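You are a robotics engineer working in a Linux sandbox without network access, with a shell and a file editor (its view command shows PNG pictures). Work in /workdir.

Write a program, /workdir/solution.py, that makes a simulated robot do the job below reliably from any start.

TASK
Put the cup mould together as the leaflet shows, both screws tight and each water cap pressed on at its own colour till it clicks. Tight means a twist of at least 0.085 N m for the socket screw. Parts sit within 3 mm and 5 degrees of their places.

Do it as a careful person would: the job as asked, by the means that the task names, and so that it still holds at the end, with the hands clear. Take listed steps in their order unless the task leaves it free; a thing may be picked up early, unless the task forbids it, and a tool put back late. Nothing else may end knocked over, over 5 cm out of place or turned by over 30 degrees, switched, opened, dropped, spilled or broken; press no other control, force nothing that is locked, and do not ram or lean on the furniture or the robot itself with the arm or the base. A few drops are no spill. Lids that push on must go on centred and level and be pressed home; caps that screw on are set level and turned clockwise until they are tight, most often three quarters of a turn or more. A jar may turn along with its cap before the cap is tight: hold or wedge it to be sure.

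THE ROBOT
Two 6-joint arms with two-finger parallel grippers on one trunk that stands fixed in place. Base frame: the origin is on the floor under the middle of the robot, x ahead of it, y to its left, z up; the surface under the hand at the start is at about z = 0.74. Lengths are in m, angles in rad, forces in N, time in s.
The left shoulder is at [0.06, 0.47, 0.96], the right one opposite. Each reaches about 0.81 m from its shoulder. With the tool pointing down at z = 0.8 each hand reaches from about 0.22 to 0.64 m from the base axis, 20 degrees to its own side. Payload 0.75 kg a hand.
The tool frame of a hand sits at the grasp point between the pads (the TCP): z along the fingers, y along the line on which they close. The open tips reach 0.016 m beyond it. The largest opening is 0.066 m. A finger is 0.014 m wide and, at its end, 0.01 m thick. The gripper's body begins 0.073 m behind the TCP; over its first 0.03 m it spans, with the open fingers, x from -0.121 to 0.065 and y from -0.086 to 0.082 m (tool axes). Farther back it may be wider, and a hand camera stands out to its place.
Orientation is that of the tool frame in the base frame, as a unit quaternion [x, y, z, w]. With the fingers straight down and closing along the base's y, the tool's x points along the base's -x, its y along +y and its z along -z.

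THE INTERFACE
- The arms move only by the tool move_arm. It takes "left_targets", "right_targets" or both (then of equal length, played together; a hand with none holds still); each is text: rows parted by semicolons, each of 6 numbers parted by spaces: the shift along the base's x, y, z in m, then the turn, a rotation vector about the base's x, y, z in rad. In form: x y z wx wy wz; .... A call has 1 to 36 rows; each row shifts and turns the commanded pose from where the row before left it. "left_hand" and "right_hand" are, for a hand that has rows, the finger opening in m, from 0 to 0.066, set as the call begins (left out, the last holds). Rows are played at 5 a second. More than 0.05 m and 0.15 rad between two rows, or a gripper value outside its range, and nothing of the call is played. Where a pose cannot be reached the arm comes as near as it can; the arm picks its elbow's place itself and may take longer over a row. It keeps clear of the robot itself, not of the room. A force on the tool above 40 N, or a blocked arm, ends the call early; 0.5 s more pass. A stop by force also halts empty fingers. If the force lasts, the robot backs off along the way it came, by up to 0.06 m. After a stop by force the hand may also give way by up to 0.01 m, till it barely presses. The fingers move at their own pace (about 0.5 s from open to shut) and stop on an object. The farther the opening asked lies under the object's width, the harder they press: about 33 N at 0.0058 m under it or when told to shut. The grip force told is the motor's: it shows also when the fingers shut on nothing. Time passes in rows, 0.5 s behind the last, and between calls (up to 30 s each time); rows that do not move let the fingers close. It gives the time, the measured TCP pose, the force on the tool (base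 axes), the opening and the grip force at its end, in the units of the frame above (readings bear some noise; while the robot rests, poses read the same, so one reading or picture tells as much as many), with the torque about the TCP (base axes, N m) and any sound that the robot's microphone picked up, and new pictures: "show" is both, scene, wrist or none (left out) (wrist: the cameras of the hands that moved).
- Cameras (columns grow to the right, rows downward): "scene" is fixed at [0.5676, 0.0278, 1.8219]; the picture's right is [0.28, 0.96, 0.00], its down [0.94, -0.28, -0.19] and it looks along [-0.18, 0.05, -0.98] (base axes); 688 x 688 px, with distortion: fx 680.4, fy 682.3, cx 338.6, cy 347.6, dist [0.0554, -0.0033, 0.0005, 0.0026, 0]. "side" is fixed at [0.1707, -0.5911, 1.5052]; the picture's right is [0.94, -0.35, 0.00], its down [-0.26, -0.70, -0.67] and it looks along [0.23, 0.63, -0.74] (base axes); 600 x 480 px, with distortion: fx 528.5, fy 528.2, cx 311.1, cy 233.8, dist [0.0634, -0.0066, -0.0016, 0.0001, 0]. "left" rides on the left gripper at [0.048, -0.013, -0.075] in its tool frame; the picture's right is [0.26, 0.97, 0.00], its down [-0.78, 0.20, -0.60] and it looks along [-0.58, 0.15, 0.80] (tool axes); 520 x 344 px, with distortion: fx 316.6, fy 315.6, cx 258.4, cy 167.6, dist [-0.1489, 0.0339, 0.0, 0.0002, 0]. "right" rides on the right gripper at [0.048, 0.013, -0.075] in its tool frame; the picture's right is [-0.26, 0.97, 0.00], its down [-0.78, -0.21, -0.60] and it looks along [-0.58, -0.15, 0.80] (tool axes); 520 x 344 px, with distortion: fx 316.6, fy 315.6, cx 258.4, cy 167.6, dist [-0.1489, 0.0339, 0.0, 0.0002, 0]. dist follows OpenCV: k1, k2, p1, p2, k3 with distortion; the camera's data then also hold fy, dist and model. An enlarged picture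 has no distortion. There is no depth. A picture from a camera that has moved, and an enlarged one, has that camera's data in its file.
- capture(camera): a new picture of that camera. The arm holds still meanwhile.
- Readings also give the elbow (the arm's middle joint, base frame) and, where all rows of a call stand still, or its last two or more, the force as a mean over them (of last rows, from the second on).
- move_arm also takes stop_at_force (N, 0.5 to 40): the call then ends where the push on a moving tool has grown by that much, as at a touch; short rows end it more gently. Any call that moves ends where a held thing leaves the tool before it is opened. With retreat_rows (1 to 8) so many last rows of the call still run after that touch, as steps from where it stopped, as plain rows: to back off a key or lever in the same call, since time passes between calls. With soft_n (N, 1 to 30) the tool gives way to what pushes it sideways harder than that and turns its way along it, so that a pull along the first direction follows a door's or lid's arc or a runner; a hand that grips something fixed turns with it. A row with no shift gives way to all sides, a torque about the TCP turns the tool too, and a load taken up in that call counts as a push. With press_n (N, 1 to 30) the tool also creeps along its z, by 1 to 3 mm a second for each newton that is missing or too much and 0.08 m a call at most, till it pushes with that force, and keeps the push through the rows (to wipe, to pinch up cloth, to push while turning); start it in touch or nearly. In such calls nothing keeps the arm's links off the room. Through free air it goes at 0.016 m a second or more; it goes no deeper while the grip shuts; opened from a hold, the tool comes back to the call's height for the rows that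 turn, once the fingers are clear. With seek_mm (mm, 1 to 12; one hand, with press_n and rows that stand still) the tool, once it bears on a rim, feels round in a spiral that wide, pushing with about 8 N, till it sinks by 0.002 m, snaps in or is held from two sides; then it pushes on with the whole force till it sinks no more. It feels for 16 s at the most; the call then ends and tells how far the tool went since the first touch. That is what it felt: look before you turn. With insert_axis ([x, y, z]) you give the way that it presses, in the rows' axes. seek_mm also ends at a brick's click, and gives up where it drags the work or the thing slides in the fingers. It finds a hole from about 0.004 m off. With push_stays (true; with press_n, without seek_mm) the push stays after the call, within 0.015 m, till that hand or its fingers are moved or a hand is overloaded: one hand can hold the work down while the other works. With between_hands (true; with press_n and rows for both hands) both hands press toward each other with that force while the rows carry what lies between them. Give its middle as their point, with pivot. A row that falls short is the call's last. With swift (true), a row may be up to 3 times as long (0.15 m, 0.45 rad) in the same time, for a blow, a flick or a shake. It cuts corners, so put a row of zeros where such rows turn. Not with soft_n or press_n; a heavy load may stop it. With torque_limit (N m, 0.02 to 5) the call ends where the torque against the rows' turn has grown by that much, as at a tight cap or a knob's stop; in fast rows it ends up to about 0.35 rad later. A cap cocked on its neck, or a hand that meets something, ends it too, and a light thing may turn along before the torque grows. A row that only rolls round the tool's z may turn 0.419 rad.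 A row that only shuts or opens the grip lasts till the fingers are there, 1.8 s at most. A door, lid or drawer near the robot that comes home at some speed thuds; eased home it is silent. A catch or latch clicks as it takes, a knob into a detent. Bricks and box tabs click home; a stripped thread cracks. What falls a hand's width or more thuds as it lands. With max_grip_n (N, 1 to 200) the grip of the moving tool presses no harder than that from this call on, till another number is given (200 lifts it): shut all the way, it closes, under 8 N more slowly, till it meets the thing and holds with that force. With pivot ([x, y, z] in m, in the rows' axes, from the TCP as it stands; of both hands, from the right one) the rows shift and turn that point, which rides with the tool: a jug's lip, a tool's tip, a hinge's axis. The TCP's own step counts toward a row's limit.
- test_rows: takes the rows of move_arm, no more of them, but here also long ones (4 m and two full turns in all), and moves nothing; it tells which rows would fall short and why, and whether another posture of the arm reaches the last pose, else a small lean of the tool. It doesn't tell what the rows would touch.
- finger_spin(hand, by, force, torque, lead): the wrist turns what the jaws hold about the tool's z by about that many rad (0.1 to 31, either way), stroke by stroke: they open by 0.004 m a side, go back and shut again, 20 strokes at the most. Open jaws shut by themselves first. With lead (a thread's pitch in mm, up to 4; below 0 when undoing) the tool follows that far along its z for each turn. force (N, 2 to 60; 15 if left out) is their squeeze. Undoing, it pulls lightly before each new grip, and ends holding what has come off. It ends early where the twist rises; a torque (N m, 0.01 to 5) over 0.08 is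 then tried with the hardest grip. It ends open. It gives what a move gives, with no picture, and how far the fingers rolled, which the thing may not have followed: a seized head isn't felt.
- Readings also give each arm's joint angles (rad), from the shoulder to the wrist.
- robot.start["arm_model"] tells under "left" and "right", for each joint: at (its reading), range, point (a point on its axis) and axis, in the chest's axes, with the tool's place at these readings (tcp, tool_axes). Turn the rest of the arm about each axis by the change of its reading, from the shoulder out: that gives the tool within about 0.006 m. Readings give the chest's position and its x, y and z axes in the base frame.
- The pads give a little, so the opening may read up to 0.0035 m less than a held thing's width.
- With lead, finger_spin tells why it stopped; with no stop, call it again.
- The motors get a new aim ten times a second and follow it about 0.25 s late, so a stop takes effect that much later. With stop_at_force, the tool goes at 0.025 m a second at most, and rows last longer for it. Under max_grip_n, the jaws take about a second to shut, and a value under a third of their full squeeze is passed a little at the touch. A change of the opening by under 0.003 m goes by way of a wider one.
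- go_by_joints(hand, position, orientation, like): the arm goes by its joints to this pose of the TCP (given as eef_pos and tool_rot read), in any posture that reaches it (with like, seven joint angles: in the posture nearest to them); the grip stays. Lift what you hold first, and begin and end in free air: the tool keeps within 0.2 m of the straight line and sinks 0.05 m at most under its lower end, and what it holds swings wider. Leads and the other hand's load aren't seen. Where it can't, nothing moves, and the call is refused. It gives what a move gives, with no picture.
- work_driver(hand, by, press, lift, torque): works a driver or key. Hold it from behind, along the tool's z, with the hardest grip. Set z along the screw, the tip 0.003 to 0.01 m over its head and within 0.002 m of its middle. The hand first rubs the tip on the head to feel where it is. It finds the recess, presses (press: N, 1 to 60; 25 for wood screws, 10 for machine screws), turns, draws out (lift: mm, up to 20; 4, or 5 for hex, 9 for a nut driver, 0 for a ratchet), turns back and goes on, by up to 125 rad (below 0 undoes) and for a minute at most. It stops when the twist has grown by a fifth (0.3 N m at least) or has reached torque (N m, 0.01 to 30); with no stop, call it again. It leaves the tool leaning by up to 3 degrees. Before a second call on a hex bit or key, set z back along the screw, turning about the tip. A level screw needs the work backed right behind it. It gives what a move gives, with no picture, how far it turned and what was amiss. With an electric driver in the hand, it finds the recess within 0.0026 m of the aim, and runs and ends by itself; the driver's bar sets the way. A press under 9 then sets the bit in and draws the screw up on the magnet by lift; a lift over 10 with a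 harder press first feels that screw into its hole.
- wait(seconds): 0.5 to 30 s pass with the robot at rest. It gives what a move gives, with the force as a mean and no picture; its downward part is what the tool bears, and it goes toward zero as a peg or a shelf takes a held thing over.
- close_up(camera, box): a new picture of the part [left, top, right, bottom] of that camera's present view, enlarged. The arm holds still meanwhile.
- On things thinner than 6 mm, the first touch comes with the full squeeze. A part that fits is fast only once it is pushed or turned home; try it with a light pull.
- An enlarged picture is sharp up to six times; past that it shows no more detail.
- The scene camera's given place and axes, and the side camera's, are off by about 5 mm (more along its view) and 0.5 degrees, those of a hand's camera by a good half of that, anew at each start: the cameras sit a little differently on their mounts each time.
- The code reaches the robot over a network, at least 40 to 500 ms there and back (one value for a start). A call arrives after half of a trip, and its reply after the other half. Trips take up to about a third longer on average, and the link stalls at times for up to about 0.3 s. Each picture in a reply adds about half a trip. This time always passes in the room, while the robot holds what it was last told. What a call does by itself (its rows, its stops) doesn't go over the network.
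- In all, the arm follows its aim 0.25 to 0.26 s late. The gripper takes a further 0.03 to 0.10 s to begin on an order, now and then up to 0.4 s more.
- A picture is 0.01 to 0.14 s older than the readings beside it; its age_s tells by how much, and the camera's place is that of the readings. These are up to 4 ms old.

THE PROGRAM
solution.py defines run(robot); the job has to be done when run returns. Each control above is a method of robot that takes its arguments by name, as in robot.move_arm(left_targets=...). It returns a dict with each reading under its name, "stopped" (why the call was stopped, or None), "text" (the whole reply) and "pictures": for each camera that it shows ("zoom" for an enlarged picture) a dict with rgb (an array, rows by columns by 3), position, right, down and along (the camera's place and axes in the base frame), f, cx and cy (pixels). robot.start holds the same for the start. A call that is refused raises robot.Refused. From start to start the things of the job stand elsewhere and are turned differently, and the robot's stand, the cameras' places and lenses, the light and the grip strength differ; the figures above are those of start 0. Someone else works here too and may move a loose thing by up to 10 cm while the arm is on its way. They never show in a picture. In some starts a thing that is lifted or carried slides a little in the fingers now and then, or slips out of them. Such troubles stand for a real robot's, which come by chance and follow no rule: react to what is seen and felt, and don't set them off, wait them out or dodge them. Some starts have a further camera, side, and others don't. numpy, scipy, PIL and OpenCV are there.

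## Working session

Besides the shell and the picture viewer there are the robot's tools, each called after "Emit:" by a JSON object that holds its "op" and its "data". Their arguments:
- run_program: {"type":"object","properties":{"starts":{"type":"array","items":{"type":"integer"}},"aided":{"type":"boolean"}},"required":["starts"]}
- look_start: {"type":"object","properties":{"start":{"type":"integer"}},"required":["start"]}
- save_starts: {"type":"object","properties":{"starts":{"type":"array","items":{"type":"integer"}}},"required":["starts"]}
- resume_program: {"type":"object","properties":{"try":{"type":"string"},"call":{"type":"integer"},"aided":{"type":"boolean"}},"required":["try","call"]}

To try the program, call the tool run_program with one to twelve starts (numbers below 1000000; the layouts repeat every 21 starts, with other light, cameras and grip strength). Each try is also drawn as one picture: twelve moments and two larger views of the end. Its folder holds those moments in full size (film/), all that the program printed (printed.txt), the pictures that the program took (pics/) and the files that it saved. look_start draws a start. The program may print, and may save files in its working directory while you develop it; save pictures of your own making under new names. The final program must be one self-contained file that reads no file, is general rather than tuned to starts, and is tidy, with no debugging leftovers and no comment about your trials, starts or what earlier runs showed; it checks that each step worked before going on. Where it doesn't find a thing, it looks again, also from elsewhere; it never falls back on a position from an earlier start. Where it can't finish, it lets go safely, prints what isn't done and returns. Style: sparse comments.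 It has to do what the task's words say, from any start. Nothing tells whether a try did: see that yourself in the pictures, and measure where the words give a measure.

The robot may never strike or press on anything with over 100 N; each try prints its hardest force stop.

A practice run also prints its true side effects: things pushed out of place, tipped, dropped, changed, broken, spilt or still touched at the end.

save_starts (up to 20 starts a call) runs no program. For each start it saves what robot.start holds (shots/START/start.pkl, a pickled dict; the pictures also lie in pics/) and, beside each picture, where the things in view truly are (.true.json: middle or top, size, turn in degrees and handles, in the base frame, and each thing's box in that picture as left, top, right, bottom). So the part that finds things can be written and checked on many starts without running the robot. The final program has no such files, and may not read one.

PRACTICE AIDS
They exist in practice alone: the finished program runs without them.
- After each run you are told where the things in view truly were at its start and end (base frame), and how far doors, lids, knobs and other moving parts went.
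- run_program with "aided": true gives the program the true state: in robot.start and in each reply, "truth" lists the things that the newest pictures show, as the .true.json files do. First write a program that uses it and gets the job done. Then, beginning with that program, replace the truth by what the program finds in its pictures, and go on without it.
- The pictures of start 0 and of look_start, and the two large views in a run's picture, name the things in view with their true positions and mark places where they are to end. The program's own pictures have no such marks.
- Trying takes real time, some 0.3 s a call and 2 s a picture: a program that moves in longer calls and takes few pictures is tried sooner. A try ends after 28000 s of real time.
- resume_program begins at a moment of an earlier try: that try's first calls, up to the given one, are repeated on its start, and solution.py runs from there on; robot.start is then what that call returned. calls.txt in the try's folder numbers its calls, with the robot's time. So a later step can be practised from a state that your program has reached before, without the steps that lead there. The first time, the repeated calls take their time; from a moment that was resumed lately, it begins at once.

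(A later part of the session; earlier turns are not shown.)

```bash
cd /workdir; cat src/plan.py src/order.py
```

```text
# For each kind: its width where it is held, the heights over its foot at which the fingertips may end,
# and the top of the band on which they bear (mm).
HOLD = {"core": (30, [22.5], 30), "ring": (38, [2.5], 9), "pillar": (12, [29, 41], 68), "stripper": (52, [2.5], 10),
        "cavity": (52, [12, 16], 28), "insert": (18, [29.8], 38), "runner": (52, [3], 14), "screw": (10, [16, 18.5, 13], 23.5),
        "bush": (24, [15.5], 24.3), "collar": (48, [2.8], 10.8), "red cap": (22, [6], 17.5), "blue cap": (22, [6], 17.5),
        "head": (10, [18.7], 23.5)}
# A plate can also be held by the web between its two big holes.
WEB = {"stripper": 21.4, "cavity": 22.6, "runner": 41.7}
PAD = np.array([(-6.3, 0, 0), (-6.3, 0, 15.3), (7.7, 0, 15.3), (7.7, 0, 0)]) * MM
LEANS = np.radians([0, 8, 15, 22, 29, 36, 41, 46, 50, 54])
LOOK_BACK = 0.055


def block_points(*sections, step):
    """Points on the skin of a body given by its sections, (y, x0, x1, z0, z1) in mm."""
    sections, P = np.array(sections, float), []
    ys = np.linspace(*sections[[0, -1], 0], 2 + int(np.ptp(sections[:, 0]) / step))
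    for y in ys:
        x0, x1, z0, z1 = (np.interp(y, sections[:, 0], c) for c in sections.T[1:])
        xs, zs = (np.linspace(a, b, 2 + int((b - a) / step)) for a, b in ((x0, x1), (z0, z1)))
        P += [(x, y, z) for x in xs for z in zs if x in (x0, x1) or z in (z0, z1) or y in ys[[0, -1]]]
    return np.array(P) * MM


@lru_cache
def hand_points(side, opening, step=7):
    """Points on the hand's skin, in the tool frame: rail, camera, bracket with its strut, wrist and fingers."""
    camera = 13 if side == "right" else -13
    P = [block_points((-84, -21, 21, -104, -75), (-25, -32, 32, -104, -75), (25, -32, 32, -104, -75),
                      (84, -21, 21, -104, -75), step=step),
         block_points((camera - 12, 32, 66, -99, -74), (camera + 12, 32, 66, -99, -74), step=step),
         block_points((-28, -120, -56, -138, -95), (28, -120, -56, -138, -95), step=1.5 * step),
         block_points((-15, -56, -32, -120, -95), (15, -56, -32, -120, -95), step=step),
         block_points((-33, -36, 36, -235, -104), (33, -36, 36, -235, -104), step=2 * step)]
    sections = np.array([(15.3, -6.3, 7.7, 0, 10), (-2, -6.8, 8, 0, 10), (-38, -19, 20, 3, 25), (-50, -28, 29, 6, 25),
                         (-75, -24, 24, 6, 26)])
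    for z in np.r_[15.3:-8:-0.4 * step, -10:-75:-step]:
        x0, x1, y0, y1 = (np.interp(-z, -sections[:, 0], c) for c in sections.T[1:])
        rim = [(x, y) for x in np.linspace(x0, x1, 4) for y in (y0, y1)] + [(x, (y0 + y1) / 2) for x in (x0, x1) if z > 0]
        P.append(np.array([(x, s * (opening / MM / 2 + y), z) for x, y in rim for s in (1, -1)]) * MM)
    return np.vstack(P)


# With `skew`, they come askew and turn the part straight as they shut.
Hold = namedtuple("Hold", "cost lean tool width openings skew", defaults=[np.eye(4)])


def holds(kind):
    """The ways to hold a part, each with the tool's pose in the part's frame."""
    width, heights, top = HOLD[kind]
    plate = kind in PLATES
    styles = [(0.5 * k, 0, width, height, (14, 9, 6), LEANS) for k, height in enumerate(heights)]
    if plate:
        styles.append((30, np.pi / 2, WEB[kind], top - 7, (10,), LEANS[:5]))
    out = []
    for cost, heading, width, height, margins, leans in styles:
        for lean, shift in product(leans, (-0.001,) if plate else np.arange(-0.008, 0.0041, 0.002)):
            R = tool_rot(0, lean)
            T = pose(R, [shift - R[0] @ PINCH, 0, height * MM - (PAD @ R[2]).min()])
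            x, _, z = apply(T, PAD[::-1]).T
            bearings = top * MM - np.interp(np.linspace(-0.003, 0.003, 5), np.maximum.accumulate(x), z, 1, 1)
            if bearings[2] > 0.0028:
                slight = np.mean((0.004 / np.maximum(bearings, 0.001)) ** 2)
                out.append(Hold(cost + 5 * lean ** 2 + ((shift + 0.001) / 0.005) ** 2 + slight, lean, pose(rz(heading)) @ T,
                                width * MM, [(width + m) * MM for m in margins]))
    return out


def hold_at(cost, lean, x, z, width):
    R = tool_rot(0, lean)
    return Hold(cost, lean, pose(R, np.array([x, 0, z]) * MM - R @ PINCH), width * MM, [(width + m) * MM for m in (14, 9, 6)])


def side_holds(kind):
    """The ways to hold a plate from any of its four long sides."""
    plate, out = SHAPES[kind][0], []
    for quarters, lean in product(range(4), np.radians(np.arange(-45, 64, 9))):
        width, height = np.roll((2 * plate.hi[1], plate.hi[2]), quarters)
        R = tool_rot(0, lean)
        for depth in {min(height - 0.003, d) for d in (0.011, 0.018)}:
            tool = inv(rolled(kind, quarters)) @ pose(R, [-R[0] @ PINCH, 0, height - depth - (PAD @ R[2]).min()])
            if plate.gap(apply(tool, hand_points("left", width + 0.004))).min() > 0.0015:
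                out.append(Hold(25 * (abs(lean) - 0.75) ** 2 + 0.02 / depth, lean, tool, width, [width + m * MM for m in (14, 9, 6)]))
    return out


def flank(kind):
    """The radii and the rising heights of a round part's outer side, in mm."""
    profile = SHAPES[kind][0].profile / MM
    radii, heights = profile[:profile[:, 1].argmax() + 1].T
    return radii, heights + 1e-6 * np.arange(len(heights))


def straddles(kind, tool, opening):
    x, y, z = apply(tool, hand_points("left", opening, 3)).T / MM
    return all(np.hypot(x, y) > np.interp(z, *flank(kind)[::-1], 0, 0))


def nips():
    """Ways to catch a screw's head with the fingers askew: standing close behind a wall, or lying on the table."""
    deep = [hold for hold in HOLDS["screw"] if 0.015 < apply(hold.tool, PAD)[:, 2].min() < 0.017]
    tries = list(product(deep, np.radians([-24, -16, -8, 8, 16, 24])))
    for side, lean, angle in product((1, -1), np.radians(np.arange(36, 145, 9)), np.radians(np.arange(-84, 85, 12))):
        beyond = (side * (PAD - PINCH) @ tool_rot(0, side * lean)[0]).max() / MM
        tries.append((hold_at(3, side * lean, side * (3.5 - beyond), 20.5, 10), angle))
    for hold, angle in tries:
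        skew = pose(rot((angle, 0, 0)), (20.5 - 8.5 * np.sin(angle) ** 4) * MM * UP) @ pose(p=-20.5 * MM * UP)
        openings = [o for o in np.arange(0.04, 0.015, -0.004) if straddles("screw", skew @ hold.tool, o - 0.005)][-2:]
        if openings:
            yield hold._replace(cost=hold.cost + 40 * angle ** 2, openings=openings, skew=skew)


@lru_cache
def loose_holds(kind):
    """All manner of ways to hold a part, across it or from end to end, so as to lay it down anew."""
    if kind in PLATES:
        return side_holds(kind)
    (radii, heights), out = flank(kind), list(nips()) if kind == "screw" else []
    for low, high, taper in zip(heights, heights[1:], np.abs(np.diff(radii))):
        if high - low > 5 + 4 * taper:
            stations = np.linspace(low + 2.5, high - 2.5, min(int((high - low) / 8) + 1, 4)) if high - low > 8 else [(low + high) / 2]
            for z, lean, depth in product(stations, np.radians(np.arange(-180, 180, 12)), (1.5, -1)):
                radius = np.interp(z, heights, radii)
                hold = hold_at(0.3 * (1.5 - depth) + 8 / radius + taper, lean, depth * np.sin(lean), z, 2 * radius)
                out += [hold] * straddles(kind, hold.tool, hold.width + 0.0015)
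    if radii[0] == 0 and heights[-1] < 56:
        for side, depth in product((1, -1), (-1, 1.5)):
            hold = hold_at(6, 0, 0, -depth, heights[-1])
            out.append(hold._replace(tool=pose(rot((side * np.pi / 2, 0, 0)), heights[-1] / 2 * MM * UP) @ hold.tool,
                                     openings=[min(opening, OPEN) for opening in hold.openings]))
    return out


def set_downs(kind):
    """The postures in which a part may be set down, each with a cost."""
    if kind in PLATES:
        return [(0, np.eye(4)), *((20, on_end(kind, s)) for s in (1, -1)), *((40, rolled(kind, q)) for q in (1, 2, 3))]
    rests = [] if kind in ("ring", "collar") else [T for T in SHAPES[kind][0].rests() if T[2, 2] > -0.3]
    return [(0, np.eye(4))] + [(20, pose(rz(yaw)) @ T) for T in rests for yaw in np.arange(6) * np.pi / 3]


HOLDS = {kind: holds(kind) for kind in HOLD}
HOLDS["key"] = [hold_at(5 * lean ** 2, lean, 1.5, KEY - 10, 16) for lean in np.radians(np.arange(0, 67, 6))]
END_HOLDS = [hold_at(0, lean, -27, KEY - 10, 16) for lean in np.radians([48, 54, 60])]


def yaw_of(T):
    return np.arctan2(T[1, 0], T[0, 0])


def upright(yaw, foot):
    return pose(rz(yaw), foot)


CELL, FAR, UNIT = 0.003, 0.018, 0.00015
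CORNER, CELLS = np.array([0.1, -0.75, TABLE - 0.006]), (270, 500, 92)


def in_units(gaps):
    return (np.clip(gaps, -FAR, FAR) / UNIT).round().astype(np.int8)


@lru_cache(60)
def imprint(solid, place):
    T = np.reshape(place, (4, 4))
    P = apply(T, solid.skin)
    lo, hi = (np.clip((p - CORNER) / CELL, 0, CELLS).astype(int) for p in (P.min(0) - FAR, P.max(0) + FAR + CELL))
    box = tuple(map(slice, lo, hi))
    cells = CORNER + CELL * np.mgrid[box].reshape(3, -1).T
    return box, in_units(solid.gap(apply(inv(T), cells)).reshape(hi - lo))


class Room:
    """How far each place over the table lies from the nearest thing, up to FAR."""

    def __init__(self, bodies):
        self.bodies = bodies
        self.field = np.empty(CELLS, np.int8)
        self.field[:] = in_units(CORNER[2] - TABLE + CELL * np.arange(CELLS[2]))
        for solids, T in bodies:
            for box, gaps in (imprint(s, tuple(T.flat)) for s in solids):
                np.minimum(self.field[box], gaps, out=self.field[box])

    def gap(self, P):
        return UNIT * map_coordinates(self.field, np.moveaxis((P - CORNER) / CELL, -1, 0), float, order=1, mode="nearest")

    def rise(self, kind, place):
        """How far a part must be lifted to pass over what stands near it."""
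        reach, foot = np.linalg.norm(SHAPES[kind][0].hi[:2]) + 0.03, apply(place, SHAPES[kind][-1].skin)[:, 2].min()
        P = np.vstack([apply(T, s.skin) for solids, T in self.bodies for s in solids if solids is not SHAPES["leaflet"]])
        return max(P[np.hypot(*(P - place[:3, 3])[:, :2].T) < reach, 2].max(initial=0) + 0.01 - foot, 0.025)


# `turn` is about the part's own axis. The empty hand comes or goes by `back` along its fingers;
# `way` is the lift and the way back with the part.
Stance = namedtuple("Stance", "cost turn opening back way")
Plan = namedtuple("Plan", "cost arm hold take put")
NO_STANCE = Stance(np.inf, np.eye(4), OPEN, 0, (0, 0))
NO_PLAN = Plan(np.inf, None, None, None, None)
LOW_WAYS = [(0.005, 0.06), (0.02, 0.06), (0.005, 0.1), (0.02, 0.1), (0.005, 0.14)]


def strain(arm, poses):
    """A cost for an elbow that is nearly straight and a wrist that is little bent or far rolled."""
    q = arm.joints(poses)
    cost = (np.maximum(0.95 - q[..., 2], 0) / 0.3) ** 2 + (np.maximum(0.55 - q[..., 4], 0) / 0.2) ** 2 + q[..., 5] ** 2 / 3
    return np.where(arm.reaches(poses), cost, np.inf)


def crowding(room, P):
    """A cost for how near points come to things or, less so, to the table; infinite where they touch."""
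    height, gaps = P[..., 2] - TABLE, room.gap(P)
    table = np.where(gaps > height - 0.0002, 0.003, 0)
    nearest = (gaps + table).min(-1)
    cost = np.maximum(0.01 / np.maximum(nearest + 0.001, 1e-4) - 0.6, 0) ** 2
    return np.where((nearest > 0.0004) & (height.min(-1) > 0.0012), cost, np.inf)


def good_enough(choices, rate):
    """The cost and the best of the choices, which are rated in turn till one is good; later ones cost more."""
    best = (np.inf, choices[0])
    for k, choice in enumerate(choices):
        if best[0] > 1.5 * k + 0.5 or k == 0:
            best = min(best, (rate(choice) + 1.5 * k, choice), key=first)
    return best


def turns(kind, T, mould):
    """The turns about a part's own axis that make no matter, with a cost for each."""
    if kind == "key":
        offs = np.radians(np.tile(np.arange(-21, 22, 7), 2))
        return offs + np.repeat([0, np.pi], 7), 20 * offs ** 2
    if kind in PLATES:
        return np.array([0, np.pi]), 0
    return (yaw_of(mould) - yaw_of(T)) * (abs(T[2, 2]) > 0.99) + np.radians(np.arange(0, 360, 7.5)), 0


class Stances:
    """The ways for one hand to take a part from T, or to put it there."""

    def __init__(self, room, arm, kind, T, taking, holds=None):
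        self.room, self.arm, self.kind, self.holds, self.known = room, arm, kind, holds or HOLDS[kind], {}
        rise = room.rise(kind, T)
        self.ways = [(rise, 0.0)] + (LOW_WAYS if taking else [])
        angles, extra = turns(kind, T, room.bodies[0][1])
        self.turns = np.array([pose(rz(a)) for a in angles])
        self.skews = [hold.skew if taking else np.eye(4) for hold in self.holds]
        tools = T @ self.turns @ (np.array(self.skews) @ [hold.tool for hold in self.holds])[:, None]
        costs = extra + 40 * tools[..., 2, 1] ** 2 + [[3 * arm.mishaps[kind, hold.lean]] for hold in self.holds]
        high = tools.copy()
        high[..., 2, 3] = TRAVEL + 0.03
        fit = (tools[..., 2, 2] < -0.38) & (np.abs(tools[..., 2, 1]) < 0.55) & (arm.joints(high)[..., 4] > LOWEST[4])
        costs[~fit], T = np.inf, tools[fit]
        costs[fit] += strain(arm, np.array([T, raised(T, 0.025 if taking else rise), backed(T, LOOK_BACK)])).max(0)
        self.tools, self.costs, self.bounds = tools, costs, costs.copy()
        for h, hold in enumerate(self.holds):
            fit = costs[h] < np.inf
            if fit.any():
                P = apply_each(tools[h, fit], hand_points(arm.side, hold.openings[-1], 30))
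                self.bounds[h, fit] += crowding(room, P)

    def best(self, h):
        """The best stance with hold h."""
        if h not in self.known:
            best = NO_STANCE
            for y in np.argsort(self.bounds[h])[:12]:
                if self.bounds[h, y] < best.cost - 0.5:
                    best = min(best, self.closely(h, y, best.cost - self.costs[h, y]), key=first)
            self.known[h] = best
        return self.known[h]

    def least(self):
        """The cost of the best hold and stance."""
        costs, best = np.array([hold.cost for hold in self.holds]), np.inf
        bounds = costs + self.bounds.min(1)
        for h in np.argsort(bounds):
            if bounds[h] < 0.8 * best - 1:
                best = min(best, costs[h] + self.best(h).cost)
        return best

    def rate(self, poses, P):
        poses = np.array(poses)
        return crowding(self.room, apply_each(poses, P).reshape(-1, 3)) if self.arm.reaches(poses).all() else np.inf

    def closely(self, h, y, limit):
        arm, hold, tool = self.arm, self.holds[h], self.tools[h, y]
        skin = apply(inv(hold.tool), np.vstack([s.skin for s in SHAPES[self.kind]]))

        def loaded(way):
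            poses = arm.way_up(tool, *way)
            free = len(spaced(way[0])) - 1
            part = self.room.gap(apply_each(np.array(poses[free:]), skin)).min()
            return self.rate(poses[1:], hand_points(arm.side, hold.width)) if part > 0.0025 else np.inf

        near = [backed(tool, d) for d in (0, 0.012, 0.03)]
< truncated lines 298-329 >
...nes(n + 1), "valid") > n):
            best = min(best, (hold.cost + 300 / (n * step) + strains[i:i + n + 1].mean(), yaws[i:i + n + 1]), key=first)
    return best


# In the leaflet's order: the part, its places (mm, the mould's axes), the height of its foot there,
# and the height at which it meets a rim on the way down.
Step = namedtuple("Step", "kind places foot rim")
STEPS = [Step("core", [(30, 0), (-30, 0)], 12, 32),
         Step("ring", [(30, 0), (-30, 0)], 32, 54),
         Step("pillar", [(72, 0), (-72, 0)], 12, 32),
         Step("stripper", [(0, 0)], 32, 82),
         Step("cavity", [(0, 0)], 42, 82),
         Step("insert", [(30, 0), (-30, 0)], 42, 70),
         Step("runner", [(0, 0)], 70, 82),
         Step("screw", [(57, 17), (-57, -17)], 70, 84),
         Step("bush", [(0, 0)], 70.5, 84),
         Step("collar", [(0, 0)], 84, 96),
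         Step("red cap", [(112, -36)], 12, 28),
         Step("blue cap", [(-112, -36)], 12, 28)]
STAGE = {step.kind: k for k, step in enumerate(STEPS)}
SCREW_HOME, SCREW = 0.066, 0.024
DETOUR = 30
Move = namedtuple("Move", "thing plan goal final")


def makeshift(thing):
    """The cost of taking a part by another than its usual holds."""
    return 5 if thing.kind == "screw" or thing.fallen else 2 * DETOUR


class Planner:
    """Chooses the next move: a part into the mould, or to a handier spot on the table."""

    def __init__(self, world, arms):
        self.world, self.arms, self.times, self.laid = world, arms, {}, []
        feet = np.vstack([apply(t.T, s.skin) for t in world.things if t.kind != "leaflet" for s in t.solids])
        self.table = ConvexHull(feet[:, :2]).equations

    def waiting(self, kind=None):
        return [t for t in self.world.things if t.loose and not t.placed and kind in (None, t.kind)]

    def goals(self, kind):
        """The places for this kind that are still empty."""
        step, side = STEPS[STAGE[kind]], (self.world.red_side if "cap" in kind else 1, 1)
        goals = [self.world.one("base").T @ pose(p=np.r_[np.multiply(place, side), step.foot] * MM) for place in step.places]
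        filled = [t.T[:2, 3] for t in self.world.things if t.placed and t.kind == kind]
        return [G for G in goals if all(np.linalg.norm(p - G[:2, 3]) > 0.01 for p in filled)]

    def foreseen(self, stage, *but):
        """The bodies as they will stand when that step begins."""
        stay = [t.body for t in self.world.things if t not in but and (t.placed or STAGE.get(t.kind, stage) >= stage)]
        return stay + [(SHAPES[step.kind], G) for step in STEPS[:stage] for G in self.goals(step.kind)]

    def stances(self, bodies, kind, T, taking):
        room = Room(bodies)
        return [Stances(room, arm, kind, T, taking) for arm in self.arms]

    def take_cost(self, thing, bodies):
        """The cost of taking the part by a usual hold or, where that is dear, by any."""
        room = Room(bodies)
        cost = min(Stances(room, arm, thing.kind, thing.T, True).least() for arm in self.arms)
        for arm in self.arms if thing.round and cost > 20 + makeshift(thing) else ():
            cost = min(cost, makeshift(thing) + Stances(room, arm, thing.kind, thing.T, True, loose_holds(thing.kind)).least())
        return cost

    def time_for(self, thing, stage):
        """The step at which the part is best picked up: the growing mould may bar the way to it, or to where it falls."""
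        if thing not in self.times:
            x, y, _ = apply(inv(self.world.one("base").T), thing.middle)
            hemmed_in = abs(x) < 0.085 and 0 < y < RACK_BEHIND[1, 3]
            extra, growth = (3, 0.4 if hemmed_in else 0.08) if thing.kind == "screw" else (DETOUR, 0)
            own, costs = STAGE[thing.kind], {}
            for k in range(own, stage - 1, -1):
                if k == own or costs[own] > extra + 2:
                    costs[k] = extra * (k < own) + self.take_cost(thing, self.foreseen(k, thing)) * (1 + growth * k)
            self.times[thing] = min(costs, key=costs.get, default=own)
            log("   time for", thing.kind, {k: round(c) if c < 1e9 else c for k, c in costs.items()}) if len(costs) > 1 else 0  #D
        return self.times[thing]

    def direct(self, thing, goal, bodies):
        """The best plan to carry the part to its goal, and the cost of doing so directly or by a detour."""
        takes, puts = self.stances(bodies, thing.kind, thing.T, True), self.stances(bodies, thing.kind, goal, False)
        plan = NO_PLAN
        for pair in zip(takes, puts):
            plan = carry(*pair, plan)
        if plan.cost < DETOUR:
            return plan, plan.cost
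        return plan, min(plan.cost, DETOUR + min(s.least() for s in takes) + 1.5 * min(s.least() for s in puts))

    def spots(self, kind, bodies, arms, distance=0.54, crosswise=False):
        """Free places on the table, those first that are roomy and handy for these arms."""
        if kind == "key":
            return [upright(yaw, p) for p in self.world.rack_holes() for yaw in np.arange(6) * np.pi / 6]
        points = np.array([(x, y, TABLE) for x in np.arange(*AREA[:, 0], 0.02) for y in np.arange(*AREA[:, 1], 0.02)])
        yaws = np.radians(np.arange(0, 180, 30)) if kind in PLATES else [0]
        poses = np.array([upright(yaw, p) for p in points for yaw in yaws])
        skin = SHAPES[kind][0].skin
        P = apply_each(poses, skin[::1 + len(skin) // 60])
        inside = np.all([(P[..., :2] @ side[:2]).max(1) < -side[2] for side in self.table], 0)
        poses, clear = poses[inside], gap(P[inside], bodies, 0.08).min(1)
        costs = ((0.08 - clear) / 0.025) ** 2
        for arm in arms:
            d = (poses[:, :3, 3] - SHOULDER[arm.side]) * (1, 1, 0)
            costs += ((np.linalg.norm(d, axis=1) - distance) / 0.09) ** 2
            if kind in PLATES:
                costs += 2 * (1 - ((d * poses[:, :3, int(crosswise)]).sum(1) ** 2 / (d * d).sum(1)))
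        out = []
        for T in poses[np.argsort(costs)][clear[np.argsort(costs)] > 0.012]:
            if all(np.linalg.norm((T - U)[:3, 3]) > 0.035 or abs(wrap(yaw_of(T) - yaw_of(U))) > 0.6 for U in out):
                out.append(T)
                if len(out) == 12:
                    break
        return out

    def detour(self, thing, goal):
        """The best move to a spot from which the part can be taken to its goal when its time comes."""
        kind, best, least = thing.kind, None, np.inf
        now, then = self.world.bodies(thing), self.foreseen(STAGE[kind], thing)
        room, later = Room(now), Room(then)
        for takes, puts in product(self.stances(now, kind, thing.T, True), self.stances(then, kind, goal, False)):
            bound = takes.least() + 1.5 * puts.least()
            for spot in self.spots(kind, now, (takes.arm, puts.arm)) if bound < least else ():
                if bound + 4 < least:
                    plan = carry(takes, Stances(room, takes.arm, kind, spot, False))
                    if plan.cost < least:
                        cost = plan.cost + carry(Stances(later, puts.arm, kind, spot, True), puts).cost
                        if cost < least:
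                            best, least = Move(thing, plan, spot, False), cost
        return best

    def lay_anew(self, thing):
        """A move that sets a round part down, by any hold that will do, where the usual holds can take it."""
        kind, bodies, best, least = thing.kind, self.world.bodies(thing), None, np.inf
        room, later, holds = Room(bodies), Room(self.foreseen(STAGE[kind], thing)), loose_holds(kind)
        for arm in self.arms:
            takes = Stances(room, arm, kind, thing.T, True, holds)
            bound = takes.least()
            for (extra, posture), spot in product(set_downs(kind), self.spots(kind, bodies, [arm], 0.44)[:8]):
                if bound + extra + 10 < least:
                    T = spot @ posture
                    then = extra + Stances(later, arm, kind, T, True).least()
                    if bound + then < least:
                        plan = carry(takes, Stances(room, arm, kind, T, False, holds))
                        if plan.cost + then < least:
                            best, least = Move(thing, plan, T, False), plan.cost + then
        return best

    def turn_over(self, thing):
        """A move that lays a plate the right way up or, failing that, leads there: it goes by way of standing on end."""
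        kind, bodies = thing.kind, self.world.bodies(thing)
        room, holds = Room(bodies), loose_holds(kind)
        spots = {arm: self.spots(kind, bodies, [arm], 0.47, True) for arm in self.arms}

        def best_move(arm, T, extra, count):
            takes, best = Stances(room, arm, kind, T, True, holds), (np.inf, None)
            for goal in (spot @ posture for spot in spots[arm][:count] for cost, posture in set_downs(kind) if cost == extra):
                plan = carry(takes, Stances(room, arm, kind, goal, False, holds)) if takes.bounds.min() < np.inf else NO_PLAN
                if plan.cost + extra < best[0]:
                    then = best_move(arm, goal, extra - 20, 3)[0] if extra else 0
                    best = min(best, (plan.cost + then, Move(thing, plan, goal, False)), key=first)
            return best

        for extra in (0, 20, 40):
            move = min((best_move(arm, thing.T, extra, 12 - extra // 5) for arm in self.arms), key=first)[1]
            if move:
                return move

    def aside(self, thing):
        move = next(filter(None, (self.detour(thing, goal) for goal in self.goals(thing.kind))), None)
        cost = move.plan.cost - makeshift(thing) if move else np.inf
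        anew = thing.round and cost > 15 and self.lay_anew(thing)
        return anew if anew and anew.plan.cost < cost else move

    def next_move(self, stage):
        kind = STEPS[stage].kind
        for thing in self.waiting():
            if thing.overturned and self.laid.count(thing) < 6:
                self.laid.append(thing)
                move = self.turn_over(thing)
                if move:
                    return move
            if thing.kind != kind and self.time_for(thing, stage) <= stage:
                self.times[thing] = STAGE[thing.kind]
                move = self.aside(thing)
                if move:
                    return move
        things, goals, options = self.waiting(kind), self.goals(kind), []
        for (i, thing), (j, goal) in product(enumerate(things), enumerate(goals)):
            plan, cost = self.direct(thing, goal, self.world.bodies(thing))
            then = 0
            if cost < np.inf and len(things) == len(goals) == 2:
                then = self.direct(things[1 - i], goals[1 - j], [*self.world.bodies(*things), (thing.solids, goal)])[1]
            options.append((cost + min(then, 500), cost, Move(thing, plan, goal, True)))
        for _, cost, move in sorted(options, key=first):
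            dear = cost - DETOUR - makeshift(move.thing)
            if move.thing.round and dear > 15 and move.thing not in self.laid:
                self.laid.append(move.thing)
                anew = self.lay_anew(move.thing)
                if anew and anew.plan.cost < dear:
                    return anew
            detour = self.detour(move.thing, move.goal) if cost < move.plan.cost else None
            if detour or move.plan.cost < np.inf:
                return detour or move
        for thing, other in product(things, self.waiting()):
            if 0 < np.linalg.norm(other.middle - thing.middle) < 0.15:
                move = self.take_cost(thing, self.world.bodies(thing, other)) < np.inf and self.aside(other)
                if move:
                    return move
        raise Trouble(f"no way to reach the {kind}" if things else f"the {kind} is not in sight")

    def refuge(self, arm):
        """A stance and a spot for setting down what the hand holds."""
        kind, bodies = arm.load.kind, self.world.bodies(arm.load)
        room, found = Room(bodies), []
        for (extra, posture), (k, spot) in product(set_downs(kind), enumerate(self.spots(kind, bodies, [arm]))):
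            stance = Stances(room, arm, kind, spot @ posture, False, [arm.hold]).best(0)
            found.append((stance.cost + extra + 0.3 * k, stance, spot @ posture))
        if not found or min(found, key=first)[0] == np.inf:
            raise Trouble(f"no room to set the {kind} down")
        return min(found, key=first)[1:]

    def strokes(self, screw):
        """The arm, hold and falling headings that give the longest stroke with a good bite on the screw's head."""
        room, foot = Room(self.world.bodies(screw)), [*screw.T[:2, 3], TABLE + SCREW_HOME]
        found = [(*stroke(room, arm, hold, foot, 7.5, 45, 180), arm, hold) for arm, hold in product(self.arms, HOLDS["head"])]
        cost, yaws, arm, hold = min(found, key=first)
        if cost == np.inf:
            raise Trouble("no way to turn the screw")
        return arm, hold, yaws

    def key_stroke(self, arm, hold, screw):
        room = Room(self.world.bodies(self.world.one("key")))
        return stroke(room, arm, hold, [*screw.T[:2, 3], TABLE + SCREW_HOME + SCREW], 2.5, 70, 110)

    def key_plans(self, screws):
        """The plan to take the key from its holder and, if the other hand must work it, the plan to take it over."""
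        key, best = self.world.one("key"), (np.inf,)
        room = Room(self.world.bodies(key))
        for arm, other in (self.arms, self.arms[::-1]):
            takes = Stances(room, arm, "key", key.T, True)
            ends = Stances(room, other, "key", key.T, True, END_HOLDS)
            for h, hold in enumerate(takes.holds):
                cost = sum(self.key_stroke(arm, hold, screw)[0] for screw in screws)
                if cost < best[0]:
                    take = takes.best(h)
                    best = min(best, (cost + take.cost, Plan(0, arm, hold, take, take), None), key=first)
                for e, end in enumerate(END_HOLDS):
                    fetch = ends.best(e)
                    if hold.lean + end.lean > 1.75 and cost + fetch.cost + DETOUR < best[0]:
                        best = (cost + fetch.cost + DETOUR, Plan(0, other, end, fetch, fetch), (arm, hold))
        if best[0] == np.inf:
            raise Trouble("no way to work the key")
        return best[1:]

    def meeting(self, giver, taker, hold):
        """The key's pose, in the giver's terms, in which the two hands meet at most ease."""
        heading, height = -np.sign(SHOULDER[giver.side][1]) * np.pi / 2, TRAVEL + 0.036 - giver.hold.tool[2, 3]
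        places = grid((X, 0.1, 0.025), (Y, 0.1, 0.025)) + (0.38, 0, height)
        poses = np.array([upright(heading + turn, p) for p in places for turn in (-0.3, -0.15, 0, 0.15, 0.3)])
        tools = ((giver, poses @ giver.hold.tool), (taker, poses @ HALF_TURN @ hold.tool))
        return poses[sum(strain(arm, T) + strain(arm, backed(T, LOOK_BACK)) for arm, T in tools).argmin()]
```

```bash
cd /workdir; cat src/fitter.py
```

```text
PECKS = 24
COARSE = np.array([0.002, 0.002, 0.001, 0.03, 0.03, 0.03])
SNUG = np.array([0.001, 0.001, 0.0008, 0.02, 0.02, 0.03])
FINE = np.array([0.0005, 0.0005, 0.0015, 0.012, 0.012, 0.05])


class Fitter(Scout):
    """Takes things up and puts them in their places."""

    def take(self, thing, plan):
        arm, kind, hold, stance = plan.arm, thing.kind, plan.hold, plan.take
        turn, giver = stance.turn, self.other(arm)

        def part():
            return thing.T @ turn

        self.travel(arm, arm.way_up(backed(part() @ hold.tool, LOOK_BACK), 0, stance.back - LOOK_BACK), stance.opening)
        arm.opening, arm.retreat = stance.opening, (0, stance.back - LOOK_BACK)
        self.look_at(arm, thing)
        arm.line(backed(part() @ hold.tool, 0.02), 0.012)
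        arm.retreat = (0, stance.back - 0.02)
        self.look_at(arm, thing, 6)
        tool = part() @ hold.tool
        arm.retreat = (0, stance.back)
        self.close_in(arm, thing, tool, COARSE if hold.width > 0.015 and stance.cost < 5 else SNUG)
        log("   at grasp", (small_motion(arm.tool() @ inv(tool), apply(tool, PINCH)) * 1e3).round(1))  #D
        arm.set_fingers(0)
        log("   gripped", arm.width, arm.read("gripper_force"), (small_motion(arm.tool() @ inv(tool), apply(tool, PINCH)) * 1e3).round(1))  #D
        if not -0.0045 < arm.width - hold.width < 0.002:
            raise Trouble(f"the fingers missed the {kind}")
        grip = inv(hold.tool)
        grip[[0, 2], 3] = (inv(arm.tool()) @ part())[[0, 2], 3]
        arm.load, arm.hold, arm.grip, arm.retreat, arm.shown = thing, hold, grip, stance.way, 1.0
        arm.first_grip = grip  #D
        if giver.load is thing:
            self.let_go(giver, stance, arm.held())
            self.withdraw(giver)
        self.withdraw(arm)
        log("   lifted", arm.width, arm.read("contact_force"))  #D
        arm.check_grip(arm.view())

    def close_in(self, arm, thing, tool, slack):
        """Brings the open fingers round a part; in a tight place they come down where there is most room."""
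        pinch, bodies = apply(tool, PINCH), self.world.bodies(None if thing.round else thing)
        P = apply_each(np.array([tool, backed(tool, 0.006)]), hand_points(arm.side, arm.opening, 4)).reshape(-1, 3)
        shifts = grid((tool[:3, 0], 0.0041, 0.001), (tool[:3, 1], 0.0021, 0.001))
        room = gap(P[gap(P, bodies, 0.01) < 0.009] + shifts[:, None], bodies, 0.004).min(1, initial=0.004)
        beside = pose(p=shifts[(room - 0.2 * np.linalg.norm(shifts, axis=1)).argmax()]) @ tool
        log("   room", round(room[len(room) // 2] * 1e3, 1), round(room.max() * 1e3, 1), ((beside - tool)[:3, 3] * 1e3).round(1))  #D
        tight = room[len(room) // 2] < 0.0035
        for attempt in range(3):
            if attempt or tight:
                arm.line(backed(beside, 0.014), 0.005, free=not attempt)
                arm.settle(backed(beside, 0.014), pinch, SNUG * (1, 1, 2, 1, 1, 1), 5)
            arm.line(backed(beside, 0.003), 0.005, free=not tight)
            if any(arm.settle(tool, pinch, widen * slack, 4, not tight and widen == 1) for widen in (1, 1.5, 2 + 0.7 * attempt)):
                return
            log("NOTE not settled", (small_motion(arm.tool() @ inv(tool), pinch) * 1e3).round(1))  #D
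        raise Trouble("the fingers do not get round the part")

    def withdraw(self, arm):
        """Leaves by the way that was planned, gently at first."""
        way = arm.way_up(arm.tool(), *arm.retreat)
        if len(way) > 1:
            gentle = [T for A, B in zip(way, way[1:3]) for T in straight(A, B, 0.005)]
            arm.go(gentle + way[3:], free=False)
        arm.retreat = (0, 0)

    def off(self, arm, goal):  #D
        x = small_motion(inv(goal) @ arm.held(), np.zeros(3))  #D
        return np.r_[x[:3] * 1e3, np.degrees(x[3:])].round(2)  #D

    def let_go(self, arm, stance, T):
        arm.load.T, arm.load, arm.retreat = T, None, (0, stance.back)
        arm.relax()
        arm.set_fingers(stance.opening)
        arm.line(backed(arm.tool(), 0.04), 0.008, free=False)
        arm.retreat = (0, stance.back - 0.04)

    def stand(self, arm, stance, spot):
        """Sets the part down on the table."""
        thing, T = arm.load, spot @ stance.turn

        def height():
            return (arm.held() - T)[2, 3]

        def look():
            view = arm.view()
            arm.check_grip(view)
            arm.locate(view, self.world.bodies(thing, self.world.one("leaflet")), [thing.body], doubt=0.001)

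        self.travel(arm, arm.way_up(raised(T, 0.016) @ inv(arm.grip)))
        look()
        for _ in range(4):
            arm.settle(raised(T, 0.004) @ inv(arm.grip), T[:3, 3], np.array([0.003, 0.003, 0.0015, 0.012, 0.012, 0.05]), 8)
            T[:2, 3] = arm.held()[:2, 3]
            for _ in range(4):
                if height() > 0.0004:
                    arm.line(raised(arm.tool(), -0.0003 - height()), 0.002, free=False)
                    log("   lowered", self.off(arm, T), arm.read("contact_force"))  #D
            look()
            log("   standing", self.off(arm, T))  #D
            if height() < 0.002 and (thing.round and thing.fallen or arm.held()[2, :3] @ T[2, :3] > np.cos(0.04)):
                break
        x = small_motion(arm.held() @ inv(T), T[:3, 3]) * (1, 1, 0, 0, 0, 1)
        self.let_go(arm, stance, motion(x, T[:3, 3]) @ T)
        self.look_at(arm, thing)
        self.withdraw(arm)

    def aim_at(self, arm, mouth, slack, tries=4):
        """Holds the load over the mouth, on the line along which the shoulder will lower it."""
        point = mouth[:3, 3]
        for height in (0.003, None):
            height = height or max(arm.held()[2, 3] - point[2], 0.001)
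            arm.settle(pose(p=height * arm.slant(point)) @ mouth @ inv(arm.grip), point, slack, tries)
        log("   ready", self.off(arm, mouth), (((arm.held()[:3, 3] - point) - arm.slant(point) * (arm.held()[2, 3] - point[2]))[:2] * 1e3).round(2))  #D

    def lower(self, arm, seat):
        """Lowers the load toward its seat for as long as it goes."""
        before = np.inf
        while 0.001 < (arm.held() - seat)[2, 3] < before - 0.003:
            before = (arm.held() - seat)[2, 3]
            arm.line(raised(seat, max(before - 0.011, 0)) @ inv(arm.grip), 0.003, free=False)
            log("   down", self.off(arm, seat), arm.read("contact_force"))  #D

    def peck(self, arm, target, mouth, then):
        """Sets the tip of a thin thing on the mouth of its hole again and again, till it sinks in.

        The other hand watches, keeping clear of the poses that the thing is then to take."""
        point, unseen = mouth[:3, 3], 0
        arm.line(raised(mouth, 0.009) @ inv(arm.grip), 0.005)
        posts = self.posts(arm, point, [T @ inv(arm.grip) for T in then])
        self.watch(arm, target, point, posts)
        log("   hovering", self.off(arm, mouth))  #D
        for attempt in range(PECKS):
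            self.aim_at(arm, mouth, FINE * (0.8, 0.8, 0.7, 1.5, 1.5, 0.6))
            arm.dip(point, arm.held()[2, 3] - point[2] + 0.003)
            log("   dipped", self.off(arm, mouth), arm.read("contact_force"))  #D
            unseen = 0 if self.watch(arm, target, point, posts) else unseen + 1
            x, y, z = arm.held()[:3, 3] - point
            log("   pecked", self.off(arm, mouth))  #D
            if not unseen and z < -0.0016 and np.hypot(x, y) < (0.0035 if z < -0.004 else 0.002):
                log("NOTE pecks", arm.load.kind, target.kind, attempt + 1)  #D
                return
            for _ in range(3):
                if arm.held()[2, 3] < point[2] + 0.0012:
                    arm.dip(point, arm.held()[2, 3] - point[2] - 0.003)
            if unseen > 2:
                break
        raise Trouble(f"the {arm.load.kind} does not go into its hole")

    def fit(self, arm, stance, goal):
        """Puts the part into the mould: it is rubbed round the rim till it sinks, and then pressed home."""
        thing, base = arm.load, self.world.one("base")
        step, plate, cap = STEPS[STAGE[thing.kind]], thing.kind in PLATES, "cap" in thing.kind
        rim = (step.rim - step.foot) * MM
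        host = base if plate or cap else self.world.top()
        half_turns = round((yaw_of(host.T) - yaw_of(base.T)) / np.pi)
        level = upright(yaw_of(base.T) + np.pi * half_turns, [*base.T[:2, 3], host.T[2, 3]])
        place = inv(level) @ goal @ stance.turn
        slack = FINE * (1, 1, 1, 1, 1, 0.12) * 1.5 if plate else FINE
        clicks = arm.clicks

        def seat(height=0.0):
            return raised(host.T @ place, height)

        def off():
            return (arm.held() - seat())[:3, 3]

        def height():
            return off()[2] + 0.05 * plate * abs(arm.held()[2, 0])

        def inside():
            return height() < rim - 0.004 and np.hypot(*off()[:2]) < 0.007

        def cocked():
            return arm.held()[2, 2] < np.cos(0.035)

        def rub_in():
            anew = True
            for attempt in range(12):
                if anew:
                    arm.line(seat(rim + 0.005) @ inv(arm.grip), 0.005, free=attempt == 0)
                    self.sight(arm)
                    log("   hover", self.off(arm, seat()))  #D
                    self.aim_at(arm, seat(rim), slack, 3)
                    arm.dip(seat(rim)[:3, 3], off()[2] - rim + 0.0005)
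                    log("   touch", self.off(arm, seat()), arm.read("contact_force"))  #D
                arm.rub(arm.held()[:3, 3], 6 + attempt % 3, 0.001 + 0.0004 * min(attempt, 6), -off() * (1, 1, 0))
                log("   rubbed", self.off(arm, seat()), arm.read("contact_force"))  #D
                self.sight(arm)
                log("   now at", self.off(arm, seat()))  #D
                if inside():
                    log("NOTE slow fit", thing.kind, attempt) if attempt > 2 else 0  #D
                    return
                anew = attempt % 3 == 2 or cocked()
            raise Trouble(f"the {thing.kind} does not go in")

        def press_home():
            for push in (6, 10, 14, 18, 22, 26) if cap else (6, 9, 12):
                self.lower(arm, seat())
                arm.rub(arm.held()[:3, 3], push, 0.00017 * min(push - 6, 6), -off() * (1, 1, 0) * (push > 6))
                log("   pressed", push, self.off(arm, seat()), arm.read("contact_force"))  #D
                self.sight(arm)
                log("   sits", self.off(arm, seat()))  #D
                if arm.clicks > clicks if cap else height() < 0.0015 + 0.0001 * (push - 6):
                    return True
                if cap and push > 6 and height() > 0.0035 or plate and cocked():
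                    break
            return False

        self.travel(arm, arm.way_up(seat(max(stance.way[0], rim + 0.014)) @ inv(arm.grip)))
        self.sight(arm)
        arm.retreat, home = (stance.way[0], 0), False
        try:
            if thing.kind == "screw":
                self.peck(arm, host, seat(rim), [seat()])
                self.lower(arm, seat(0.001))
                self.park(self.other(arm))
            else:
                for _ in range(5 if cap else 1):
                    if not home:
                        rub_in()
                        home = press_home()
        except Trouble:
            if not (arm.lost_load() or inside()):
                raise
        self.let_go(arm, stance, arm.held())
        self.confirm(arm, thing, seat(), home)
        self.withdraw(arm)

    def confirm(self, arm, thing, seat, pressed):
        """Checks in a picture that the part which was let go sits in its place."""
        view = self.sight(arm, thing)
        others, fits = [*self.world.bodies(thing), arm.own_fingers()], []
        for T in (seat,) if pressed else (seat, raised(seat, (thing.T - seat)[2, 3]), thing.T):
            D, share, _ = align(view, [(thing.solids, T)], others, T[:3, 3], [0.0005, 0.0005, 0.004, 0.01, 0.01, 0.005],
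                                (12, 8, 6, 4, 3, 2, 2))
            fits.append((share, D @ T))
        share, T = max(fits, key=first)
        log("   placed", thing.kind, pressed, round(share, 2), (small_motion(T @ inv(seat), seat[:3, 3]) * 1e3).round(1))  #D
        if share < (0.3 if pressed else 0.42):
            raise Trouble(f"the {thing.kind} is not in its place")
        x, y, z = (T - seat)[:3, 3]
        thing.placed = pressed or "cap" not in thing.kind and max(np.hypot(x, y), z) < 0.0022
        thing.T, self.wanted = seat if thing.placed else T, None
        if not thing.placed:
            raise Trouble(f"the {thing.kind} does not go home")
```

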